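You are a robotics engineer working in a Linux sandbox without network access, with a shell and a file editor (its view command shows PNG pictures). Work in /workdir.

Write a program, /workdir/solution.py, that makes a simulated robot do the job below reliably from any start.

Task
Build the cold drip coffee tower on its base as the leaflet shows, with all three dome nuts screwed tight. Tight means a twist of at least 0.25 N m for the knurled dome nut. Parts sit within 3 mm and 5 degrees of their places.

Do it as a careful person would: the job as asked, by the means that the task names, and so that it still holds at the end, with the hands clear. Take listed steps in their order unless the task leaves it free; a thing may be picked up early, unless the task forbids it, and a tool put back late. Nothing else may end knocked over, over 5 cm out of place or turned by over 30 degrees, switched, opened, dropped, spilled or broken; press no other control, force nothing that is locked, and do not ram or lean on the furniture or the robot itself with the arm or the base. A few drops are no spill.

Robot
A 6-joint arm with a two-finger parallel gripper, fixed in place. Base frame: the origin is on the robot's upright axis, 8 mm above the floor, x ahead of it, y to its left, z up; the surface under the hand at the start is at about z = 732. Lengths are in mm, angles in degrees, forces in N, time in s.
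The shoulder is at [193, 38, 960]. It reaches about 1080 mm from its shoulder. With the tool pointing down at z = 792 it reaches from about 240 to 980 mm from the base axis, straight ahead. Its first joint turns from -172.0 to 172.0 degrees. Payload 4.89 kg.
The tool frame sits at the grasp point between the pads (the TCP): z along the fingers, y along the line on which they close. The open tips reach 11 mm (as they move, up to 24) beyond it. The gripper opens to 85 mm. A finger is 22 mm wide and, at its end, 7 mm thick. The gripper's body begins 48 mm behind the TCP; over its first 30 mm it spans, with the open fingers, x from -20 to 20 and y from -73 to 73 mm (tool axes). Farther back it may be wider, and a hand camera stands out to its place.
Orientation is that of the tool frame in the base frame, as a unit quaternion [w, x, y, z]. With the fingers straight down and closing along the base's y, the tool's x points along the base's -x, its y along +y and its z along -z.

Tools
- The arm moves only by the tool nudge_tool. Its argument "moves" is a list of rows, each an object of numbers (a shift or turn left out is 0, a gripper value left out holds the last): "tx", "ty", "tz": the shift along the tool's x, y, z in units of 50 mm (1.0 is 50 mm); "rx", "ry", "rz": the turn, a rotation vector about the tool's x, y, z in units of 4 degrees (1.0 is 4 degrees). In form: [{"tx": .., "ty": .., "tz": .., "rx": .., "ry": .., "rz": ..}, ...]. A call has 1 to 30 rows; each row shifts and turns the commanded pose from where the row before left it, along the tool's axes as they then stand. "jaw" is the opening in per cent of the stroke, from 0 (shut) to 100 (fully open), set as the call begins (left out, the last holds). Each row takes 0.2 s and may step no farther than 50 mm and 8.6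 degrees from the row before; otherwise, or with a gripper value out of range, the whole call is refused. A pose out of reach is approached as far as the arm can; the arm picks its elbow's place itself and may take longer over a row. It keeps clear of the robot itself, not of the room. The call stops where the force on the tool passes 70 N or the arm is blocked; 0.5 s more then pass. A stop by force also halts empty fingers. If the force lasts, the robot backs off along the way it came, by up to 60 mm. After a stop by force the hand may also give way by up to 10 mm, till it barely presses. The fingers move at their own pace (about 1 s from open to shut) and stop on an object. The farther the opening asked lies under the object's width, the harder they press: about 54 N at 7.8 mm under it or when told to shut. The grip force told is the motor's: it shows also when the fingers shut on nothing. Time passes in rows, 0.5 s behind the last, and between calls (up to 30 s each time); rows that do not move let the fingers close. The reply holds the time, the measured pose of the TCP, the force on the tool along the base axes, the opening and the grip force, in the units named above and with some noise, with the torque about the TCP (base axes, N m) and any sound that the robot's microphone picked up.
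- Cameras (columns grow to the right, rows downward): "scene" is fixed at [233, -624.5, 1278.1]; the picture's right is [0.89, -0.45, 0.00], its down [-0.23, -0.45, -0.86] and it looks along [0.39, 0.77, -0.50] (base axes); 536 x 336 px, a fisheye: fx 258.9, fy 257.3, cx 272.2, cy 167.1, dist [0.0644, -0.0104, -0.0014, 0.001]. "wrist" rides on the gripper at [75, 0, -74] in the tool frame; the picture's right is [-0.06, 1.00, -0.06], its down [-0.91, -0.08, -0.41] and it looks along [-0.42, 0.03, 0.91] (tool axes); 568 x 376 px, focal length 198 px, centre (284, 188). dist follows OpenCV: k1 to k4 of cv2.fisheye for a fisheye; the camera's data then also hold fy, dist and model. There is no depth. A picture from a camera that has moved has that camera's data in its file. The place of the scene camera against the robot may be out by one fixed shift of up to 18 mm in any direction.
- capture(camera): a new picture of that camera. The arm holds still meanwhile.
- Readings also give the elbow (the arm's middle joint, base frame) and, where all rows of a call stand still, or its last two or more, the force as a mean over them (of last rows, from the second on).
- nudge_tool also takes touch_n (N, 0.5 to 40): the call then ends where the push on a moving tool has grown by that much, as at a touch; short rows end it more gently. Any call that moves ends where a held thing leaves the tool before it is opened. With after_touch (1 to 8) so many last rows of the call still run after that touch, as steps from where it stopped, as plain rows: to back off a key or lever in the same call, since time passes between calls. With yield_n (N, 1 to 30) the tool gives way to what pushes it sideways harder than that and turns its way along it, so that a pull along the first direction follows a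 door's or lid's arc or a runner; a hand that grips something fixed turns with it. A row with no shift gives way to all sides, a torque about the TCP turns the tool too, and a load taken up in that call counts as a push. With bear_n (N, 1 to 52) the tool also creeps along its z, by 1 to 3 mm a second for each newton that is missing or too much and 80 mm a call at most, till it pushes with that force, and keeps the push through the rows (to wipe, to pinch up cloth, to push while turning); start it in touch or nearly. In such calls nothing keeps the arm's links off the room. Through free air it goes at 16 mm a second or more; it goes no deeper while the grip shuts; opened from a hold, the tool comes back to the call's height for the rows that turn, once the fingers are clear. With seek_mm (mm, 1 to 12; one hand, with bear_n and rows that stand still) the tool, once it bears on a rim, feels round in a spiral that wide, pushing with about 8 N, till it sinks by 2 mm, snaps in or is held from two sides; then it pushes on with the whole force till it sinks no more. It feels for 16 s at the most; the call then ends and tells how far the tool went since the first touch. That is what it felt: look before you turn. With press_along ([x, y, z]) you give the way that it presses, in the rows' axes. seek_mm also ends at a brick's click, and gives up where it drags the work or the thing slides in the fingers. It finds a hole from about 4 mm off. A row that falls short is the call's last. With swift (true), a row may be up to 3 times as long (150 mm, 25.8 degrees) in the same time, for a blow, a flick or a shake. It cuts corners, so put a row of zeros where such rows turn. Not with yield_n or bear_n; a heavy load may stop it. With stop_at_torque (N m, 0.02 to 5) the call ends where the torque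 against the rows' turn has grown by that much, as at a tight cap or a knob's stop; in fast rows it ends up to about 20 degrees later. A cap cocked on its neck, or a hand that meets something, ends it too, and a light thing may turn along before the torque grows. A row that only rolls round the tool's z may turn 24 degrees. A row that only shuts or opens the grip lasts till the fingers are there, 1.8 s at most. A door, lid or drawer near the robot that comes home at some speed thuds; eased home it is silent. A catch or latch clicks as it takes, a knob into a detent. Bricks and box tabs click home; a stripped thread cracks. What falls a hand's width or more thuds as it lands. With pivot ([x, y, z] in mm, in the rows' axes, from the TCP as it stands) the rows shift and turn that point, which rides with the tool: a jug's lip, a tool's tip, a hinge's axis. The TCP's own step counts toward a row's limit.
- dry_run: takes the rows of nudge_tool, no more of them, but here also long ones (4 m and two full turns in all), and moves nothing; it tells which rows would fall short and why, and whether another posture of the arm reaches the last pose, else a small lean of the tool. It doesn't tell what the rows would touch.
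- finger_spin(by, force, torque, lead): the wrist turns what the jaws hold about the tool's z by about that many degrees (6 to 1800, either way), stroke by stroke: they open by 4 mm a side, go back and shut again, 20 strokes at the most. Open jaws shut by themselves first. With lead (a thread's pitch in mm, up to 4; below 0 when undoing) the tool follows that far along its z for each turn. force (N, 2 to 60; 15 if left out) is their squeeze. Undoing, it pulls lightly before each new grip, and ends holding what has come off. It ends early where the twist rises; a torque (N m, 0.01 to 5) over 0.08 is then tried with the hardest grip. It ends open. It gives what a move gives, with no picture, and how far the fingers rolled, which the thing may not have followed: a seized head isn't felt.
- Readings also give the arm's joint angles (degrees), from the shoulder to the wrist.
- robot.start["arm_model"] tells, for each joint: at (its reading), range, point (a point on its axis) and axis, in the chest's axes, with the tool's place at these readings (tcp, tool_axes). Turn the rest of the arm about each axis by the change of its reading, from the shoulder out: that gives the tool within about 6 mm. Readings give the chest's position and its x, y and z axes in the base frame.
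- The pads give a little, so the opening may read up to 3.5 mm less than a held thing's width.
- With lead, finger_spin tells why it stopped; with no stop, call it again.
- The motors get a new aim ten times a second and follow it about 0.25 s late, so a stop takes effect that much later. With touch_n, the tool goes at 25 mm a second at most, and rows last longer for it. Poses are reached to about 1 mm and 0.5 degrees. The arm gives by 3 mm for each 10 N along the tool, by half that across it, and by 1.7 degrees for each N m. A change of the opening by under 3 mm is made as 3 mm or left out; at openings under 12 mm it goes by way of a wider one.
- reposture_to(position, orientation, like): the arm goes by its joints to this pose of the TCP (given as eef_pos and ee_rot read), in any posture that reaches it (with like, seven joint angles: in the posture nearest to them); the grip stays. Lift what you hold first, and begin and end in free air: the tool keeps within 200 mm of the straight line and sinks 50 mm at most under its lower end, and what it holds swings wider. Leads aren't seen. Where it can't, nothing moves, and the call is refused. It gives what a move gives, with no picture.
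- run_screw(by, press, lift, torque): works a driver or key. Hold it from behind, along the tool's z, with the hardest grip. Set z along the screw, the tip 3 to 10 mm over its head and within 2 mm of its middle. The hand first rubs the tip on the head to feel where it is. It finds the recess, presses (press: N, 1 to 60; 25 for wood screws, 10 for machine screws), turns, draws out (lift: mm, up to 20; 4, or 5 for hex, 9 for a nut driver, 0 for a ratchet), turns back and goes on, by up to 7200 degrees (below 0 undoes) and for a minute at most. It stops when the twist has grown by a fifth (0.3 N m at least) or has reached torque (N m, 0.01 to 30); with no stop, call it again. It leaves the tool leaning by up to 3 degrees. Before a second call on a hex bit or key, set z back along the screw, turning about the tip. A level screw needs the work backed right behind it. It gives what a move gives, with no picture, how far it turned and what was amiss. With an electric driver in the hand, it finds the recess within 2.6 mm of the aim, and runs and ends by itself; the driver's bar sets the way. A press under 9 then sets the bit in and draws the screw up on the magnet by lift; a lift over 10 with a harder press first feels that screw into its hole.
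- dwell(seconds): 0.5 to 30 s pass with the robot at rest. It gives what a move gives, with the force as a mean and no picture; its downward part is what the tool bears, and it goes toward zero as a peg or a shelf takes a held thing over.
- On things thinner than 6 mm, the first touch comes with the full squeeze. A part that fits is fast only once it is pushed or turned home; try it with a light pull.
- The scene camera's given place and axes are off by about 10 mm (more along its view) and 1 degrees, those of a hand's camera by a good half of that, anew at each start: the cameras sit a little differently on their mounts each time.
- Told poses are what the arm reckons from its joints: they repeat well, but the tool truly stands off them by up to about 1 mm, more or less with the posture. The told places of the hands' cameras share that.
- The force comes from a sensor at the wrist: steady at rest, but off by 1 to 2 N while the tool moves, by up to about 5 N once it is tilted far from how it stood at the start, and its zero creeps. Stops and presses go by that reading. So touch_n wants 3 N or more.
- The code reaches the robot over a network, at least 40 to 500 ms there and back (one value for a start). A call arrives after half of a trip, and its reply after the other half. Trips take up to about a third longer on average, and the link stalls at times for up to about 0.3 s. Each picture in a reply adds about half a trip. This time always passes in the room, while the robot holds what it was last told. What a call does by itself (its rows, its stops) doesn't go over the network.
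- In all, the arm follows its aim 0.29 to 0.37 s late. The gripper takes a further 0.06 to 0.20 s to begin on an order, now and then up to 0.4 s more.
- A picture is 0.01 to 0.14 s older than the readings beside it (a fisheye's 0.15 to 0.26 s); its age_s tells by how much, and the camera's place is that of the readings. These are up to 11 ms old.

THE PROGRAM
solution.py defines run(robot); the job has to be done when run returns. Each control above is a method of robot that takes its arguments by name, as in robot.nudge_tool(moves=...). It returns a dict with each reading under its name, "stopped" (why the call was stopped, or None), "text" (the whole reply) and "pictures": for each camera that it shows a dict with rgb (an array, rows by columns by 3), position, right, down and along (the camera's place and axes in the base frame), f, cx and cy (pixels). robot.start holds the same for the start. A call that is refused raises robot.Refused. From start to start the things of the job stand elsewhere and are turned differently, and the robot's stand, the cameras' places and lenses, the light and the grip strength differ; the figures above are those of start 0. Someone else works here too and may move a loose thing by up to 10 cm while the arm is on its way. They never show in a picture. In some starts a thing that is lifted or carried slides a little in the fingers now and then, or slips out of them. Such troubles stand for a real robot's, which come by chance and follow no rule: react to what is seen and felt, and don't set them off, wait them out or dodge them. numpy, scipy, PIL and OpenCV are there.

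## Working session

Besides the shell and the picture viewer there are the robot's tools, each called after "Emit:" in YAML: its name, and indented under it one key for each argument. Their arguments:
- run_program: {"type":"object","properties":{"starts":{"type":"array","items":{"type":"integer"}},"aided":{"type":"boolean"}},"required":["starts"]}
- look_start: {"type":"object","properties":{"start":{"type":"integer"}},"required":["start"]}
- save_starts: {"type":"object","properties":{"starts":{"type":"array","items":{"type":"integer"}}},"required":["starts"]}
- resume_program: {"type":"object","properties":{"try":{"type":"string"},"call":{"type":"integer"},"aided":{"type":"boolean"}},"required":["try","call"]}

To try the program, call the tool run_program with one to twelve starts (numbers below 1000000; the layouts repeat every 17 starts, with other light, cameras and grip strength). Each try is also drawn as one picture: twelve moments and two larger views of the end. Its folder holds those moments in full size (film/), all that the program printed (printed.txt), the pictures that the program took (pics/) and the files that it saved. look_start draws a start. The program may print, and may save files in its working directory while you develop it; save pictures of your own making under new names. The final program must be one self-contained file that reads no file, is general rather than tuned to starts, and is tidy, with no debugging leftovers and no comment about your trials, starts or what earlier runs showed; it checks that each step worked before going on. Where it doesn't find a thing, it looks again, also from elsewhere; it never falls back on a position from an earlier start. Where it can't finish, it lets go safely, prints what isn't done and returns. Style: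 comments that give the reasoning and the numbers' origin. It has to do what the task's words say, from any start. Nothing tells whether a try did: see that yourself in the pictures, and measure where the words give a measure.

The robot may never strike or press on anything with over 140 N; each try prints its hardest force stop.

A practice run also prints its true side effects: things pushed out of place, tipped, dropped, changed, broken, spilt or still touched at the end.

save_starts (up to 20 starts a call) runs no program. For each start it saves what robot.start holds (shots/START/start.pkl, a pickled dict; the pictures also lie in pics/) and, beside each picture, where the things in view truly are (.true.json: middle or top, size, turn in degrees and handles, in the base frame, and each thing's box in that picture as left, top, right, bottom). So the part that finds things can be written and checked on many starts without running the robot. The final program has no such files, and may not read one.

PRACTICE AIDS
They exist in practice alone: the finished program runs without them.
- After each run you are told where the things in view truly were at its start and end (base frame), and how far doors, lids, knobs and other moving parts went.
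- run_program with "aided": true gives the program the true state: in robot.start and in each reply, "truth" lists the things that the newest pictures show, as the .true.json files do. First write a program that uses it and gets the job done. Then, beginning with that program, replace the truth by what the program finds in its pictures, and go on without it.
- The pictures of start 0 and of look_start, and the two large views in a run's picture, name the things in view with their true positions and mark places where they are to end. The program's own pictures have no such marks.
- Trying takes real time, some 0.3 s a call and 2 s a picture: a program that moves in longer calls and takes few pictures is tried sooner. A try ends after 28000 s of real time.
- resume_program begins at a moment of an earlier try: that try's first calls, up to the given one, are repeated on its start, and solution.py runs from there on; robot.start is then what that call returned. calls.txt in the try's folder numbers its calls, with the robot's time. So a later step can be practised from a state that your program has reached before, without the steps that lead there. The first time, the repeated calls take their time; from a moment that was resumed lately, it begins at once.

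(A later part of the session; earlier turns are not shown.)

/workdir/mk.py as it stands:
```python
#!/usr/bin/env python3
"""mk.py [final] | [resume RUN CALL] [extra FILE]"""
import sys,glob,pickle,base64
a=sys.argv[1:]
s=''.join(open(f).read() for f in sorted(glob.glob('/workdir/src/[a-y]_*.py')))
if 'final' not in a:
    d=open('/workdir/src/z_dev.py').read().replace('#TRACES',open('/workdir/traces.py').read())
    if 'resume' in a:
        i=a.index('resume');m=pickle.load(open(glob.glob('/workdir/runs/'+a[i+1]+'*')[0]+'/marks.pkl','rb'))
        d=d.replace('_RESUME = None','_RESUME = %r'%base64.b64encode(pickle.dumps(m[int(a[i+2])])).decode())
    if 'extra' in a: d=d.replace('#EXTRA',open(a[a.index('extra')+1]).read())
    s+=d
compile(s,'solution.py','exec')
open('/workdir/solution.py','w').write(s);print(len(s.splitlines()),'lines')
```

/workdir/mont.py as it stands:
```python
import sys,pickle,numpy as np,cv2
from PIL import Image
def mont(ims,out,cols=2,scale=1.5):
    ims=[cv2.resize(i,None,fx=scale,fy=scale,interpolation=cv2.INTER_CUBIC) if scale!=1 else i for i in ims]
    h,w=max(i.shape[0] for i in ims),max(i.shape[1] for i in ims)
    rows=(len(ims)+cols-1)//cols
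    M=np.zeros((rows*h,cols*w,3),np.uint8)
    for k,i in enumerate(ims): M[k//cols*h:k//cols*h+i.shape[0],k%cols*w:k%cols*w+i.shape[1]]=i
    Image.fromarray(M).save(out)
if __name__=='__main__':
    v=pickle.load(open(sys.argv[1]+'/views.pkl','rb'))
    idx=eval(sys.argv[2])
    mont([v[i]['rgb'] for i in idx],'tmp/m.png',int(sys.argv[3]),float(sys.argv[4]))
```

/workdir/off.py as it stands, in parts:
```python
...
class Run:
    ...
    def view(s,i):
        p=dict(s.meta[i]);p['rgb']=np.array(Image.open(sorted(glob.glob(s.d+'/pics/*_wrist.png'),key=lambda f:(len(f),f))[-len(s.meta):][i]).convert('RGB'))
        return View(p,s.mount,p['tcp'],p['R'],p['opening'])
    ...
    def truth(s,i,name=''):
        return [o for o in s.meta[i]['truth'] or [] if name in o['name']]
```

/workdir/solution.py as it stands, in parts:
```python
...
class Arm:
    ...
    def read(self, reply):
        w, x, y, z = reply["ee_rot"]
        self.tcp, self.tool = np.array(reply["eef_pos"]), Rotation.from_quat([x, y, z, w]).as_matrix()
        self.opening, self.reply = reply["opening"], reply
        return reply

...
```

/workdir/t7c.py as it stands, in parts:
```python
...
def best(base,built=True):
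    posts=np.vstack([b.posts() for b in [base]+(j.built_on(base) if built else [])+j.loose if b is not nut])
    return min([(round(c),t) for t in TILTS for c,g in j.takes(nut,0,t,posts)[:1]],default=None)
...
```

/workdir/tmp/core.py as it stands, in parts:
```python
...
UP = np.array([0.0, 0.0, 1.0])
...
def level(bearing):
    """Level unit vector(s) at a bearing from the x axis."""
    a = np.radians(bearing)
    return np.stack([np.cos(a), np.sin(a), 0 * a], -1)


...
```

```bash
cd /workdir && cat src/b_vision.py; grep -A16 "find_parts" runs/048_start215/log.txt | grep "nut" | head -4; ./lg.sh 048_start215 480 488 160 | tail -4
```

```text
# --------------------------------------------------------------------------
# The hand's outline. The fingers are four-bar links, 57 mm long from a pivot
# 12.7 mm off the middle and 80 mm behind the TCP, which gives the data sheet's
# tips: 11 mm beyond the TCP when open, 24 mm when shut.
# --------------------------------------------------------------------------

CAMERA = np.array([75.0, 0.0, -74.0])


def tip_reach(opening):
    return 11 + 0.96 * (np.sqrt(57.15 ** 2 - (opening / 2 - 5.1) ** 2) - 43.2)


def hand_bars(opening):
    """The hand as bars in the tool frame: (end, end, half thickness, half width in x)."""
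    tip, half = tip_reach(opening), opening / 2
    joint = (half + 7.6, tip - 47.5)
    elbow = (joint[0] + 17.5, joint[1] - 7)
    crank = (np.interp(opening, [0, 21, 51, 85], [58, 61, 64, 64]), -67 - 0.27 * opening)
    sides = [((half + 3.5, tip), (half + 3.5, tip - 38), 3.5, 11),
             ((half + 9, tip - 6), (half + 9, tip - 44), 4.5, 8),
             ((joint[0], joint[1] + 6), (12.7, -85), 6, 19.5),
             (joint, (elbow[0] + 4, elbow[1]), 6, 13.5),
             (elbow, (crank[0], crank[1] - 6), 6, 13.5),
             ((12, -50), (12, -110), 14, 20), ((32, -70), (32, -110), 12, 20)]
    return [(np.array([0, side * a[0], a[1]]), np.array([0, side * b[0], b[1]]), thick, wide)
            for side in (-1, 1) for a, b, thick, wide in sides]


def bar_points(a, b, thick, wide, spacing):
    """Points on a bar's faces."""
    across = unit(np.cross(b - a, [1.0, 0, 0]))
    spans = (np.linalg.norm(b - a), 2 * thick, 2 * wide)
    grid = np.stack(np.meshgrid(*[np.linspace(-1, 1, 2 + int(s / spacing)) for s in spans]), -1)
    grid = grid[np.abs(grid).max(-1) == 1]
    return (a + b) / 2 + grid @ np.array([(b - a) / 2, thick * across, [wide, 0, 0]])


@functools.cache
def hand_points(opening):
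    """The whole hand, with the camera on +x, the box on -x and the wrist behind."""
    blocks = [((88, 0, -88), (88, 0, -125), 18, 22), ((52, 0, -108), (52, 0, -135), 10, 15),
              ((-46, 0, -88), (-46, 0, -128), 18, 11)]
    bars = hand_bars(opening) + [(np.array(a, float), np.array(b, float), t, w)
                                 for a, b, t, w in blocks]
    wrist = [39 * level(np.arange(0, 360, 10.0)) - z * UP for z in range(108, 200, 15)]
    return np.vstack([bar_points(*bar, 6) for bar in bars] + wrist)


# --------------------------------------------------------------------------
# Pictures
# --------------------------------------------------------------------------

def packed(values):
    """Values up to 128 in 16 bits, which halves the memory that a picture takes."""
    return np.clip(np.round(256 * values), -32767, 32767).astype(np.int16)


def unpacked(values):
    return values * np.float32(1 / 256)


class Mount:
    """How the wrist camera truly sits: a shift and a turn in its told axes."""

    def __init__(self):
        self.error = np.zeros(6)
        self.known = False


class View:
    """One wrist picture with the tool's pose and opening at that moment."""

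    def __init__(self, picture, mount, tcp, tool, opening):
        self.rgb, self.f, self.mount = picture["rgb"], picture["f"], mount
        self.tcp, self.tool, self.opening = tcp, tool, opening
        # cx, cy count from the picture's corner; pixel indices from its first pixel's middle.
        self.centre = np.array([picture["cx"], picture["cy"]]) - 0.5
        axes = np.array([picture[k] for k in ("right", "down", "along")], float).T
        self.told_axes = Rotation.from_matrix(axes).as_matrix()
        self.told_eye = np.array(picture["position"], float)
        # Colour slopes relative to the local brightness, in units of the picture's own
        # grain, so that neither the light nor the camera's noise sets a threshold.
        smooth = cv2.GaussianBlur(self.rgb.astype(np.float32), (0, 0), 0.6)
        light = np.sqrt(cv2.GaussianBlur(smooth.mean(2), (0, 0), 4) + 15)[..., None]
        dx, dy = cv2.Scharr(smooth, -1, 1, 0) / light, cv2.Scharr(smooth, -1, 0, 1) / light
        grain = np.median(np.sqrt((dx ** 2 + dy ** 2).sum(2)))
        self.dx, self.dy = packed(dx / grain), packed(dy / grain)
        self.apply_mount()

    def apply_mount(self):
        self.eye = self.told_eye + self.told_axes @ self.mount.error[:3]
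        self.axes = self.told_axes @ turn(self.mount.error[3:])
        self.level = None
        covered = np.zeros(self.rgb.shape[:2], np.uint8)
        for bar in hand_bars(self.opening):
            corners = self.pixels(self.tcp + bar_points(*bar, 1e3) @ self.tool.T)
            cv2.fillConvexPoly(covered, cv2.convexHull(corners.round().astype(np.int32)), 1)
        margin = 7 if self.mount.known else 31
        self.free = cv2.dilate(covered, np.ones((margin, margin), np.uint8)) == 0
        self.free[:3] = self.free[-3:] = self.free[:, :3] = self.free[:, -3:] = False

    def pixels(self, points):
        local = (points - self.eye) @ self.axes
        return self.centre + self.f * local[..., :2] / np.maximum(local[..., 2:], 5.0)

    def shows(self, pixels):
        """Whether pixels lie in the picture and off the fingers."""
        at = np.clip(pixels.round(), 0, np.array(self.free.shape[::-1]) - 1).astype(int)
        return self.free[at[..., 1], at[..., 0]]

    def slopes(self, pixels, normals):
        """Strength of the colour slope across and along lines, for rows of pixels."""
        at = pixels.astype(np.float32)
        dx, dy = (unpacked(cv2.remap(d, at, None, cv2.INTER_LINEAR)) for d in (self.dx, self.dy))
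        nx, ny = normals[..., :1].astype(np.float32), normals[..., 1:].astype(np.float32)
        across, along = dx * nx + dy * ny, dx * ny - dy * nx
        return (np.sqrt(np.einsum("...i,...i", across, across)),
                np.sqrt(np.einsum("...i,...i", along, along)))

    def level_edges(self):
        """Per pixel: the edge there, taken as level, by the cosine and sine of twice its
        bearing (times its worth), and whether the pixel shows the room at all."""
        if self.level is None:
            dx, dy = unpacked(self.dx), unpacked(self.dy)
            xx, yy, xy = (dx * dx).sum(2), (dy * dy).sum(2), (dx * dy).sum(2)
            angle, power = 0.5 * np.arctan2(2 * xy, xx - yy), np.hypot(2 * xy, xx - yy)
            v, u = np.indices(angle.shape)
            nx, ny = np.cos(angle), np.sin(angle)
            nz = -(nx * (u - self.centre[0]) + ny * (v - self.centre[1])) / self.f
            normal = np.dstack([nx, ny, nz]) @ self.axes.T
            twice = 2 * np.arctan2(normal[..., 1], normal[..., 0])
            worth = power / (power + 5) * self.free
            self.level = packed(np.dstack([worth * np.cos(twice), worth * np.sin(twice), self.free]))
        return unpacked(self.level)

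    def edges_of(self, body, others=()):
        """The body's visible edge points, and their normals in the picture."""
        points, tangents = body.shape.outline(body.inward(self.eye))
        points, tangents = body.outward(points), tangents @ body.axes.T
        pixels = self.pixels(points)
        seen = self.shows(pixels)
        for other in others:
            seen &= ~hidden(other.inward(points), other.inward(self.eye), other.shape.bulk)
        run = unit(self.pixels(points + 0.1 * tangents) - pixels)
        return points[seen], (run[:, ::-1] * [1, -1])[seen], seen.mean()


def edge_worth(across, along):
    """0 to 1: how surely there is an edge in the expected direction. It saturates early,
    so that the faint rims of glass count nearly as much as those of dark wood."""
    clean = np.maximum(across - 1.5 * along, 0) ** 2
    return clean / (clean + 3.0)


def match(body, views, shifts=np.zeros((1, 3)), others=()):
    """Share of the body's edges that the views show, for each shift of the body."""
    total, count = np.zeros(len(shifts)), 0.0
    for view in views:
        points, normals, share = view.edges_of(body, others)
        if len(points) < 25:
            continue
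        step = 1 + len(points) // max(60000 // len(shifts), 90)
        points, normals = points[::step], normals[::step]
        weight = share / np.sum((view.eye - body.middle) ** 2)
        worth = edge_worth(*view.slopes(view.pixels(points + shifts[:, None]), normals))
        total += weight * worth.mean(1)
        count += weight
    return total / count if count else total


def slide(body, views, span, step, others=(), ways=np.eye(3)[:2]):
    """The body at its best match on a grid of shifts in a plane, and that match."""
    ticks = np.arange(-span, span + step / 2, step)
    shifts = np.stack(np.meshgrid(ticks, ticks), -1).reshape(-1, 2) @ ways
    scores = match(body, views, shifts, others)
    return body.moved(shifts[scores.argmax()]), scores.max()


def fit(body, views, doubt, others=(), frame=np.eye(3), about=None, widths=(2, 1.5, 1, 1)):
    """Draws the body's edges onto the nearest edges of the views.

    doubt holds how far off the body may be: three shifts and three turns (about
    a point, in the axes of frame) and the scale; a zero pins that freedom.
    widths are the search widths in pixels, round by round.
    """
    doubt = np.array(doubt, float)
    free = np.flatnonzero(doubt)
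    change = np.zeros(7)

    def changed(x):
        return body.moved(frame @ x[:3], frame @ x[3:6], x[6], about)

    for width in widths:
        now = changed(change)
        nudged = [changed(change + 1e-3 * np.eye(7)[k]) for k in free]
        offsets = np.arange(-2 * width - 0.5, 2 * width + 0.6, 0.5)
        rates, gaps, worths = [], [], []
        for view in views:
            points, normals, _ = view.edges_of(now, others)
            if len(points) < 10:
                continue
            pixels, rows = view.pixels(points), np.arange(len(points))
            across, along = view.slopes(pixels[:, None] + offsets[:, None] * normals[:, None],
                                        normals[:, None])
            across = cv2.GaussianBlur(across, (3, 1), 0)
            before, here, after = across[:, :-2], across[:, 1:-1], across[:, 2:]
            worth = edge_worth(here, along[:, 1:-1]) * ((here >= before) & (here > after))
            best = (worth * np.exp(-0.5 * (offsets[1:-1] / width) ** 2)).argmax(1)
            a, b, c = before[rows, best], here[rows, best], after[rows, best]
            gaps.append(offsets[1:-1][best] + 0.25 * (c - a) / np.maximum(2 * b - a - c, 1e-6))
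            worths.append(worth[rows, best])
            local = now.inward(points)
            rates.append(np.stack([((view.pixels(n.outward(local)) - pixels) * normals).sum(1)
                                   for n in nudged], 1) / 1e-3)
        if not gaps:
            break
        rate, gap, worth = np.vstack(rates), np.concatenate(gaps), np.concatenate(worths)
        step = np.zeros(len(free))
        for _ in range(6):
            weight = worth / (1 + ((gap - rate @ step) / (0.4 * width)) ** 2)
            step = np.linalg.solve(rate.T @ (rate * weight[:, None]) + np.diag(doubt[free] ** -2),
                                   rate.T @ (weight * gap) - change[free] / doubt[free] ** 2)
        change[free] += step
    return changed(change)


def feature_tracks(views):
    """Spots that show in three views or more: (view, track, direction in the camera)."""
    sift = cv2.SIFT_create(contrastThreshold=0.015, enable_precise_upscale=True)
    spots = []
    for view in views:
        keys, looks = sift.detectAndCompute(cv2.cvtColor(view.rgb, cv2.COLOR_RGB2GRAY),
                                            view.free.astype(np.uint8))
        small = [i for i, key in enumerate(keys) if key.size < 8]  # large blobs have no sharp place
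        flat = (np.array([keys[i].pt for i in small]).reshape(-1, 2) - view.centre) / view.f
        spots.append((np.c_[flat, np.ones(len(flat))], looks[small] if small else None))
    parent = {}

    def root(spot):
        while parent.setdefault(spot, spot) != spot:
            spot = parent[spot]
        return spot

    for i, j in itertools.combinations(range(len(views)), 2):
        if min(len(spots[i][0]), len(spots[j][0])) < 8:
            continue
        pairs = [a for a, b in cv2.BFMatcher().knnMatch(spots[i][1], spots[j][1], 2)
                 if a.distance < 0.7 * b.distance]
        for pair in pairs if len(pairs) >= 8 else ():
            a, b = spots[i][0][pair.queryIdx], spots[j][0][pair.trainIdx]
            normal = unit(np.cross(views[i].axes @ a, views[j].axes @ b))
            # Rays to one spot miss each other by no more than twice the mount's error.
            if abs(normal @ (views[j].eye - views[i].eye)) < (2 if views[i].mount.known else 22):
                parent[root((i, *a))] = root((j, *b))
    tracks = {}
    for spot in list(parent):
        tracks.setdefault(root(spot), []).append(spot)
    sound = [t for t in tracks.values() if 3 <= len(t) == len({spot[0] for spot in t})]
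    rows = np.array([(k, *spot) for k, track in enumerate(sound) for spot in track]).reshape(-1, 5)
    return rows[:, 1].astype(int), rows[:, 0].astype(int), rows[:, 2:]


def room_spots(views, calibrate=False):
    """The well-seen spots in the room. To calibrate, the mount's error is adjusted till the
    rays to each spot meet; that needs views with large turns and tilts between them."""
    mount = views[0].mount
    seen_in, track, direction = feature_tracks(views)
    if len(track) < 60:
        return np.zeros((0, 3))
    told_axes = np.array([v.told_axes for v in views])[seen_in]
    told_eyes = np.array([v.told_eye for v in views])[seen_in]

    def triangulate(error):
        axes, eyes = told_axes @ turn(error[3:]), told_eyes + told_axes @ error[:3]
        rays = unit(np.einsum("nij,nj->ni", axes, direction))
        weight = np.ones(len(rays))
        for _ in range(2):
            off_ray = (np.eye(3) - rays[:, :, None] * rays[:, None]) * weight[:, None, None]
            a, b = np.zeros((track.max() + 1, 3, 3)), np.zeros((track.max() + 1, 3, 1))
            np.add.at(a, track, off_ray)
            np.add.at(b, track, off_ray @ eyes[..., None])
            spots = np.linalg.solve(a + 1e-12 * np.eye(3), b)[track, :, 0]
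            local = np.einsum("nji,nj->ni", axes, spots - eyes)
            weight = (300 / np.maximum(np.linalg.norm(local, axis=1), 50)) ** 2
        return spots, views[0].f * (local[:, :2] / np.maximum(local[:, 2:], 20) - direction[:, :2])

    good = np.ones(len(track), bool)
    for limit in (3, 1.5, 1) if mount.known else (9, 3, 1.5):
        if calibrate:
            mount.error = least_squares(lambda e: triangulate(e)[1][good].ravel(), mount.error,
                                        loss="cauchy", f_scale=limit / 3, max_nfev=12).x
        spots, misses = triangulate(mount.error)
        worst = np.zeros(track.max() + 1)
        np.maximum.at(worst, track, np.linalg.norm(misses, axis=1))
        good = worst[track] < limit
        if good.sum() < 30:
            return np.zeros((0, 3))
    mount.known = True
    for view in views:
        view.apply_mount()
    return np.unique(spots[good & (np.bincount(track)[track] > 3)], axis=0)


class Chart:
    """A level grid over the bench, on which the edges of all views are laid together."""

    def __init__(self, views, centre, span, step):
        self.views, self.step = views, step
        self.corner = np.array(centre[:2]) - span
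        self.size = int(2 * span / step) + 1
        self.fields = {}

    def laid(self, view, image, z, how=cv2.INTER_LINEAR):
        lens = np.array([[view.f, 0, view.centre[0]], [0, view.f, view.centre[1]], [0, 0, 1]])
        grid = np.c_[self.step * np.eye(3)[:, :2], np.r_[self.corner, z] - view.eye]
        return cv2.warpPerspective(image, lens @ view.axes.T @ grid, (self.size, self.size),
                                   flags=how | cv2.WARP_INVERSE_MAP)

    def field(self, z):
        """Edges at one height, as the cosine and sine of twice their direction. Edges that
        truly lie at this height add up over the views; all others blur out."""
        if z not in self.fields:
            total = np.zeros((3, self.size, self.size), np.float32)
            ticks = np.arange(self.size, dtype=np.float32) * self.step
            for view in self.views:
                x, y, h = (np.r_[self.corner, z] - view.eye).astype(np.float32)
                nearness = h * h / ((ticks + x) ** 2 + (ticks[:, None] + y) ** 2 + h * h) ** 2
                total += self.laid(view, view.level_edges(), z).transpose(2, 0, 1) * nearness
            self.fields[z] = packed(total[:2] / (total[2] + 0.1 * total[2].max()))
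        return unpacked(self.fields[z])

    def rings(self, rims):
        """For each grid point, how well level circles (x, y, r, z) about it show."""
        score, length = 0, 0
        for z in np.unique(rims[:, 3]):
            here = rims[rims[:, 3] == z]
            half = int((np.hypot(here[:, 0], here[:, 1]) + here[:, 2]).max() / self.step) + 3
            gy, gx = np.mgrid[-half:half + 1, -half:half + 1] * self.step
            kernel = 0
            for x, y, r, _ in here:
                out = gx - x + 1j * (gy - y)
                band = np.exp(-((np.abs(out) - r) / self.step) ** 2)
                kernel, length = kernel + band * np.exp(2j * np.angle(out)), length + band.sum()
            for part, plane in zip((kernel.real, kernel.imag), self.field(z)):
                score = score + cv2.filter2D(plane, -1, part.astype(np.float32),
                                             borderType=cv2.BORDER_CONSTANT)
        return score / length

    def contrast(self, z):
        """For each grid point, its log colour in most views against that of the bench round it."""
        layers = np.sort([self.laid(v, v.rgb * v.free[..., None], z, cv2.INTER_NEAREST) for v in self.views], 0)
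        middle = (len(layers) - 1 + (layers == 0).sum(0)) // 2  # of those that show the point
        photo = np.take_along_axis(layers, middle[None], 0)[0]
        bare = cv2.medianBlur(photo, 2 * int(70 / self.step) + 1)  # wider than any solid part
        contrast = np.log((photo + np.float32(8)) / (bare + np.float32(8))) * (photo > 0) * (bare > 0)
        return self.blurred(contrast, 4)

    def blots(self, z):
        """That contrast as one number: under 0.1 for wood grain, about 0.5 for glass, else 1."""
        return np.minimum(np.linalg.norm(self.contrast(z), axis=2) / 0.3, 1)

    def haze(self, z):
        """About 0.5 where the wood looks greyer (by 0.13 or more, behind glass), but not much
        darker or lighter, over a patch some 55 mm wide."""
        red, green, blue = self.contrast(z).transpose(2, 0, 1)
        grey, solid = np.clip((blue - red) / 0.12, 0, 1), np.float32(abs(green) > 0.35)
        return self.blurred(grey, 12) - self.blurred(grey, 30) - 2 * self.blurred(solid, 20)

    def blurred(self, values, width):
        return cv2.GaussianBlur(values, (0, 0), width / self.step)

    def clear_of(self, bodies, margin):
        """Which grid points lie off these bodies."""
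        clear = np.ones((self.size, self.size), np.uint8)
        for x, y, radius, _ in np.vstack([body.posts() for body in bodies]):
            cv2.circle(clear, self.index((x, y))[::-1], int((radius + margin) / self.step), 0, -1)
        return clear

    def index(self, spot):
        column, row = np.clip((spot[:2] - self.corner) / self.step, 0, self.size - 1)
        return round(row), round(column)

    def peaks(self, score, count, spacing):
        window = np.ones((2 * int(spacing / self.step) + 1,) * 2, np.uint8)
        at = np.argwhere((score == cv2.dilate(score, window)) & (score > 0))
        at = at[np.argsort(-score[tuple(at.T)])[:count]]
        return self.corner + self.step * at[:, ::-1]
  dome nut@[ 679.78 -179.87  741.12] lean0.0 err[-0.2 -0.9  0.1] tilt0
  dome nut@[825.78 -99.87 741.12] lean0.0 err[-0.2 -0.9  0.1] tilt0
  dome nut@[1066.78  285.13  741.12] lean0.0 err[35.8 66.1  0.1] tilt0
  dome nut@[1032.19  218.08  740.83] lean0.0 err[ 1.2 -0.9 -0.2] tilt0
[c487 p134 t1081] !! locate Setback: the dome nut is not where it was seen
[c487 p134 t1081] !! take Setback: the dome nut is not where it was seen
[c487 p134 t1081] !! add_part Setback: the dome nut is not where it was seen
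[c488 p134 t1083] moves=2 jaw=48.03 -> [1052.4 280.5 802.0] F [2.6 -2.1 0.4] T [0.23 0.28 0.22] o 42.6 0.1 
```

```bash
cd /workdir && cat > t73.py <<'EOF'
from off import *
r=Run('048_start224')
for i in range(len(r.meta)):
    t=r.truth(i,'drip tower leaflet')
    if t: print(i,t[0]);break
ims=[]
for d in sorted(glob.glob('runs/048_start*'))[:6]:
    r=Run(os.path.basename(d));best=(0,)
    for i in range(len(r.meta)):
        for t in r.truth(i,'drip tower leaflet'):
            b=t.get('box') or t.get('boxes',{}).get('wrist')
            if b is None: continue
            if b[0]>2 and b[1]>2 and b[2]<566 and b[3]<230: best=max(best,((b[2]-b[0])*(b[3]-b[1]),i,b))
    print(d,best)
    if best[0]: ims.append(r.view(best[1]).rgb)
mont(ims,'tmp/m.png',3,1)
EOF
python3 t73.py
```

```text
13 {'name': 'drip tower leaflet', 'centre': [987.0, -491.0, 876.0], 'size': [439.0, 201.0, 277.0], 'yaw': -147.0, 'tilt': 0, 'foot_top_z': [737.0, 1014.0]}
runs/048_start215 (0,)
runs/048_start222 (0,)
runs/048_start223 (0,)
runs/048_start224 (0,)
runs/048_start225 (0,)
runs/048_start226 (0,)Traceback (most recent call last):
  File "/workdir/t73.py", line 16, in <module>
    mont(ims,'tmp/m.png',3,1)
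    ~~~~^^^^^^^^^^^^^^^^^^^^^
  File "/workdir/mont.py", line 5, in mont
    h,w=max(i.shape[0] for i in ims),max(i.shape[1] for i in ims)
        ~~~^^^^^^^^^^^^^^^^^^^^^^^^^
ValueError: max() iterable argument is empty
```

```bash
cd /workdir && grep -l -i leaflet *.py | head -20; cat > t73.py <<'EOF'
from off import *
ims=[]
for d in sorted(glob.glob('runs/048_start*'))[:4]:
    r=Run(os.path.basename(d));best=(-1e9,)
    T=[t for i in range(len(r.meta)) for t in r.truth(i,'drip tower leaflet')]
    if not T: continue
    t=T[0];c=np.array(t['centre']);a=level(t['yaw'])
    P=np.array([c+a*sx*215+UP*sz*130 for sx in(-1,1) for sz in (-1,1)])
    for i in range(len(r.meta)):
        p=r.meta[i];A=np.array([p[k] for k in ('right','down','along')]).T;L=(P-p['position'])@A
        if (L[:,2]<20).any(): continue
        u=L[:,:2]/L[:,2:]*p['f']+[284,188]
        out=np.maximum(0,np.maximum(-u,u-[568,300])).sum()
        best=max(best,(cv2.contourArea(cv2.convexHull(u.astype(np.float32)))**.5-out,i))
    print(d,best,t)
    ims.append(r.view(best[1]).rgb)
mont(ims,'tmp/m.png',2,1)
EOF
python3 t73.py
```

```text
e4.py
off.py
solution.py
t10.py
t12.py
t15.py
t16.py
t16b.py
t18.py
t20.py
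t25.py
t27.py
t39.py
t4.py
t6.py
t7.py
t73.py
runs/048_start215 (np.float64(195.06235361353225), 70) {'name': 'drip tower leaflet', 'centre': [1151.0, -266.0, 876.0], 'size': [429.0, 197.0, 271.0], 'yaw': -126.0, 'tilt': 0, 'foot_top_z': [741.0, 1011.0]}
runs/048_start222 (np.float64(161.27734569520084), 15) {'name': 'drip tower leaflet', 'centre': [1056.0, -257.0, 870.0], 'size': [406.0, 186.0, 257.0], 'yaw': -129.0, 'tilt': 0, 'foot_top_z': [742.0, 998.0]}
runs/048_start223 (np.float64(166.8731559236987), 15) {'name': 'drip tower leaflet', 'centre': [1093.0, -246.0, 869.0], 'size': [402.0, 184.0, 254.0], 'yaw': -140.0, 'tilt': 0, 'foot_top_z': [742.0, 996.0]}
runs/048_start224 (np.float64(157.31434476411468), 15) {'name': 'drip tower leaflet', 'centre': [987.0, -491.0, 876.0], 'size': [439.0, 201.0, 277.0], 'yaw': -147.0, 'tilt': 0, 'foot_top_z': [737.0, 1014.0]}
```

View /workdir/tmp/m.png

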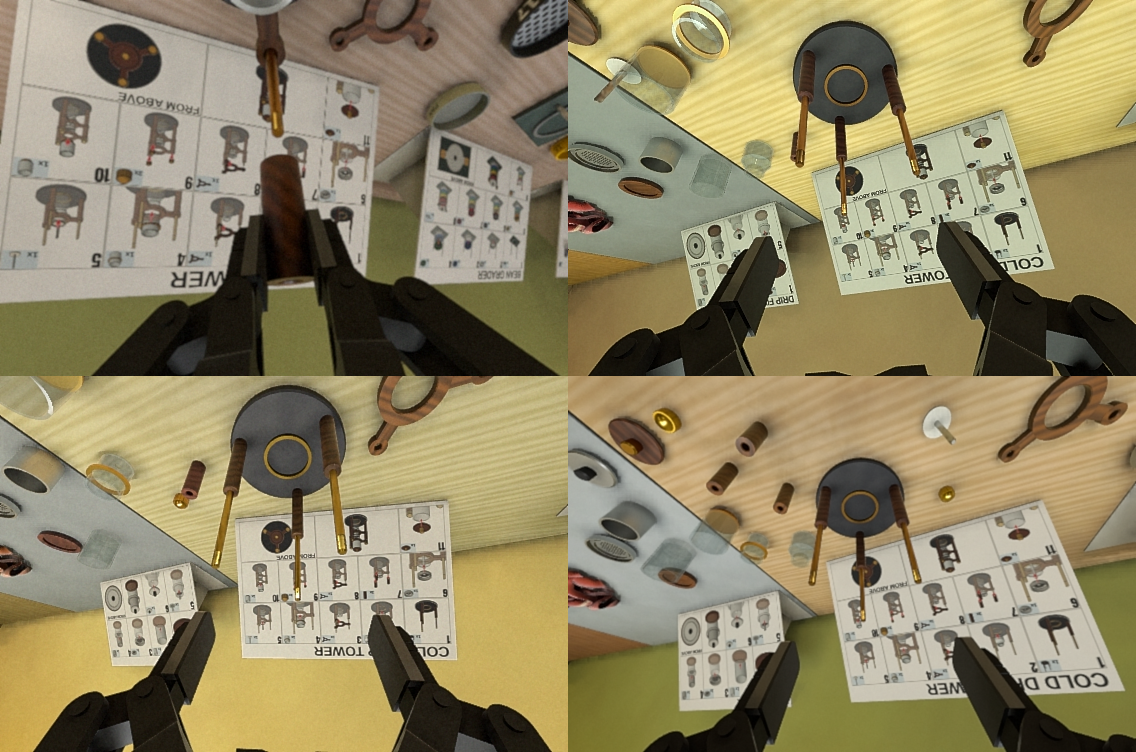

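```bash
cd /workdir && cat > t74.py <<'EOF'
from off import *
from multiprocessing import Pool
W,H=560,360
r=Run('048_start224');im=r.view(15).rgb
src=np.float32([[1127-568,679-376],[829-568,709-376],[820-568,558-376],[1020-568,498-376]])
ref=cv2.warpPerspective(im,cv2.getPerspectiveTransform(src,np.float32([[0,0],[W,0],[W,H],[0,H]])),(W,H),flags=cv2.INTER_CUBIC)
def rect(d,ref):
    s=cv2.SIFT_create();k0,d0=s.detectAndCompute(ref,None)
    r=Run(os.path.basename(d));L=[]
    for i in range(0,len(r.meta)):
        v=r.view(i);big=cv2.resize(v.rgb,None,fx=1.5,fy=1.5);k,dd=s.detectAndCompute(big,None)
        if dd is None or len(k)<10: continue
        m=[a for a,b in cv2.BFMatcher().knnMatch(dd,d0,2) if a.distance<.75*b.distance]
        if len(m)<15: continue
        Hm,ok=cv2.findHomography(np.float32([k[a.queryIdx].pt for a in m]),np.float32([k0[a.trainIdx].pt for a in m]),cv2.RANSAC,2.5)
        if Hm is None or ok.sum()<25: continue
        w=cv2.warpPerspective(big,Hm,(W,H),flags=cv2.INTER_CUBIC).astype(np.float32)
        f=cv2.warpPerspective(cv2.resize(v.free.astype(np.uint8),None,fx=1.5,fy=1.5),Hm,(W,H))
        w[f==0]=np.nan;w*=220/np.nanpercentile(w,80,axis=(0,1));L.append((ok.sum(),w))
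    L=[w for _,w in sorted(L,key=lambda x:-x[0])[:15]]
    return np.nan_to_num(np.nanmedian(L,0)).clip(0,255).astype(np.uint8) if L else ref*0
ref=rect('runs/048_start224',ref)
def f(d): return rect(d,ref)
ims=[f(d) for d in sorted(glob.glob('runs/048_start*'))[:9]]
mont(ims,'tmp/m.png',3,1)
EOF
time python3 t74.py 2>&1 | grep -v Warn | tail -3
```

```text
  L=[w for _,w in sorted(L,key=lambda x:-x[0])[:15]]
real	3m0.219s
user	3m16.380s
sys	0m27.962s
```

View /workdir/tmp/m.png

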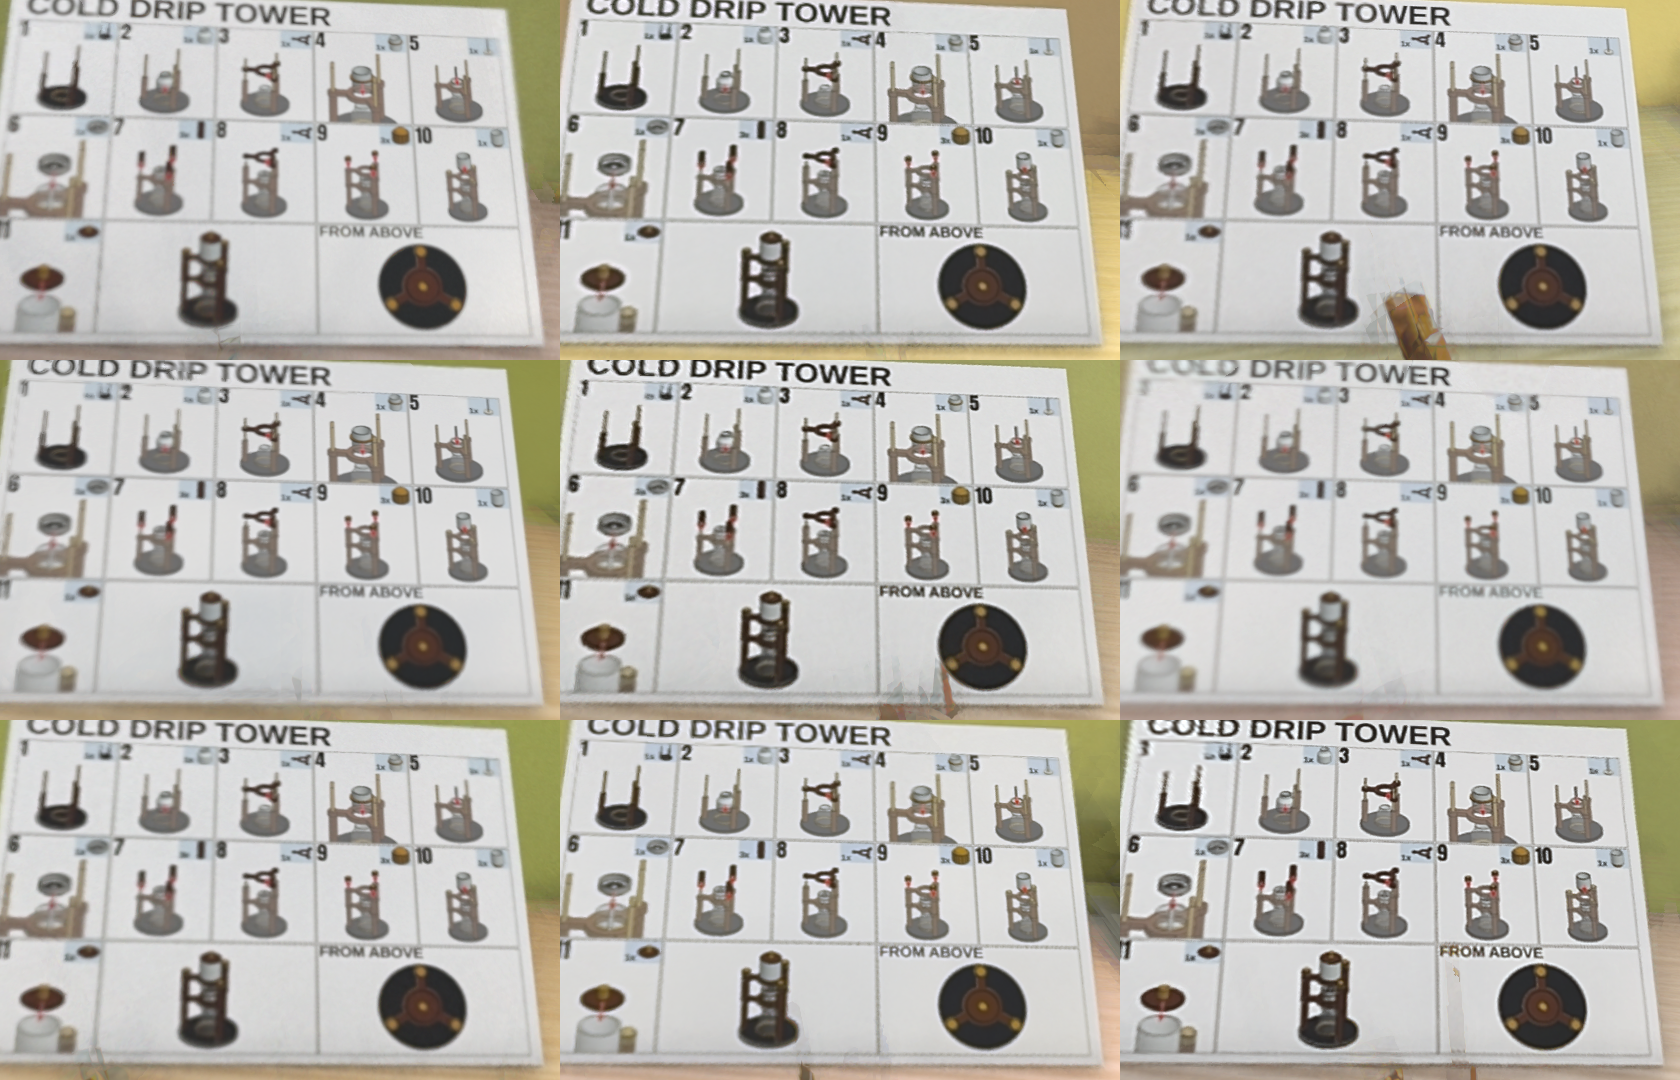

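```bash
cd /workdir && grep -l Traceback runs/0[34]*/log.txt; ./mk.py final && python3 -c "import ast;ast.parse(open('solution.py').read())" && python3 chk.py solution.py; grep -n -i "truth\|pickle\|open(\|trial run\|start [0-9]\|debug" solution.py; awk 'length>120' solution.py | wc -l; cp solution.py tmp/final_049.py
```

```text
1949 lines
undefined self in top
unused globals {'run'}
unused members set()
0
```

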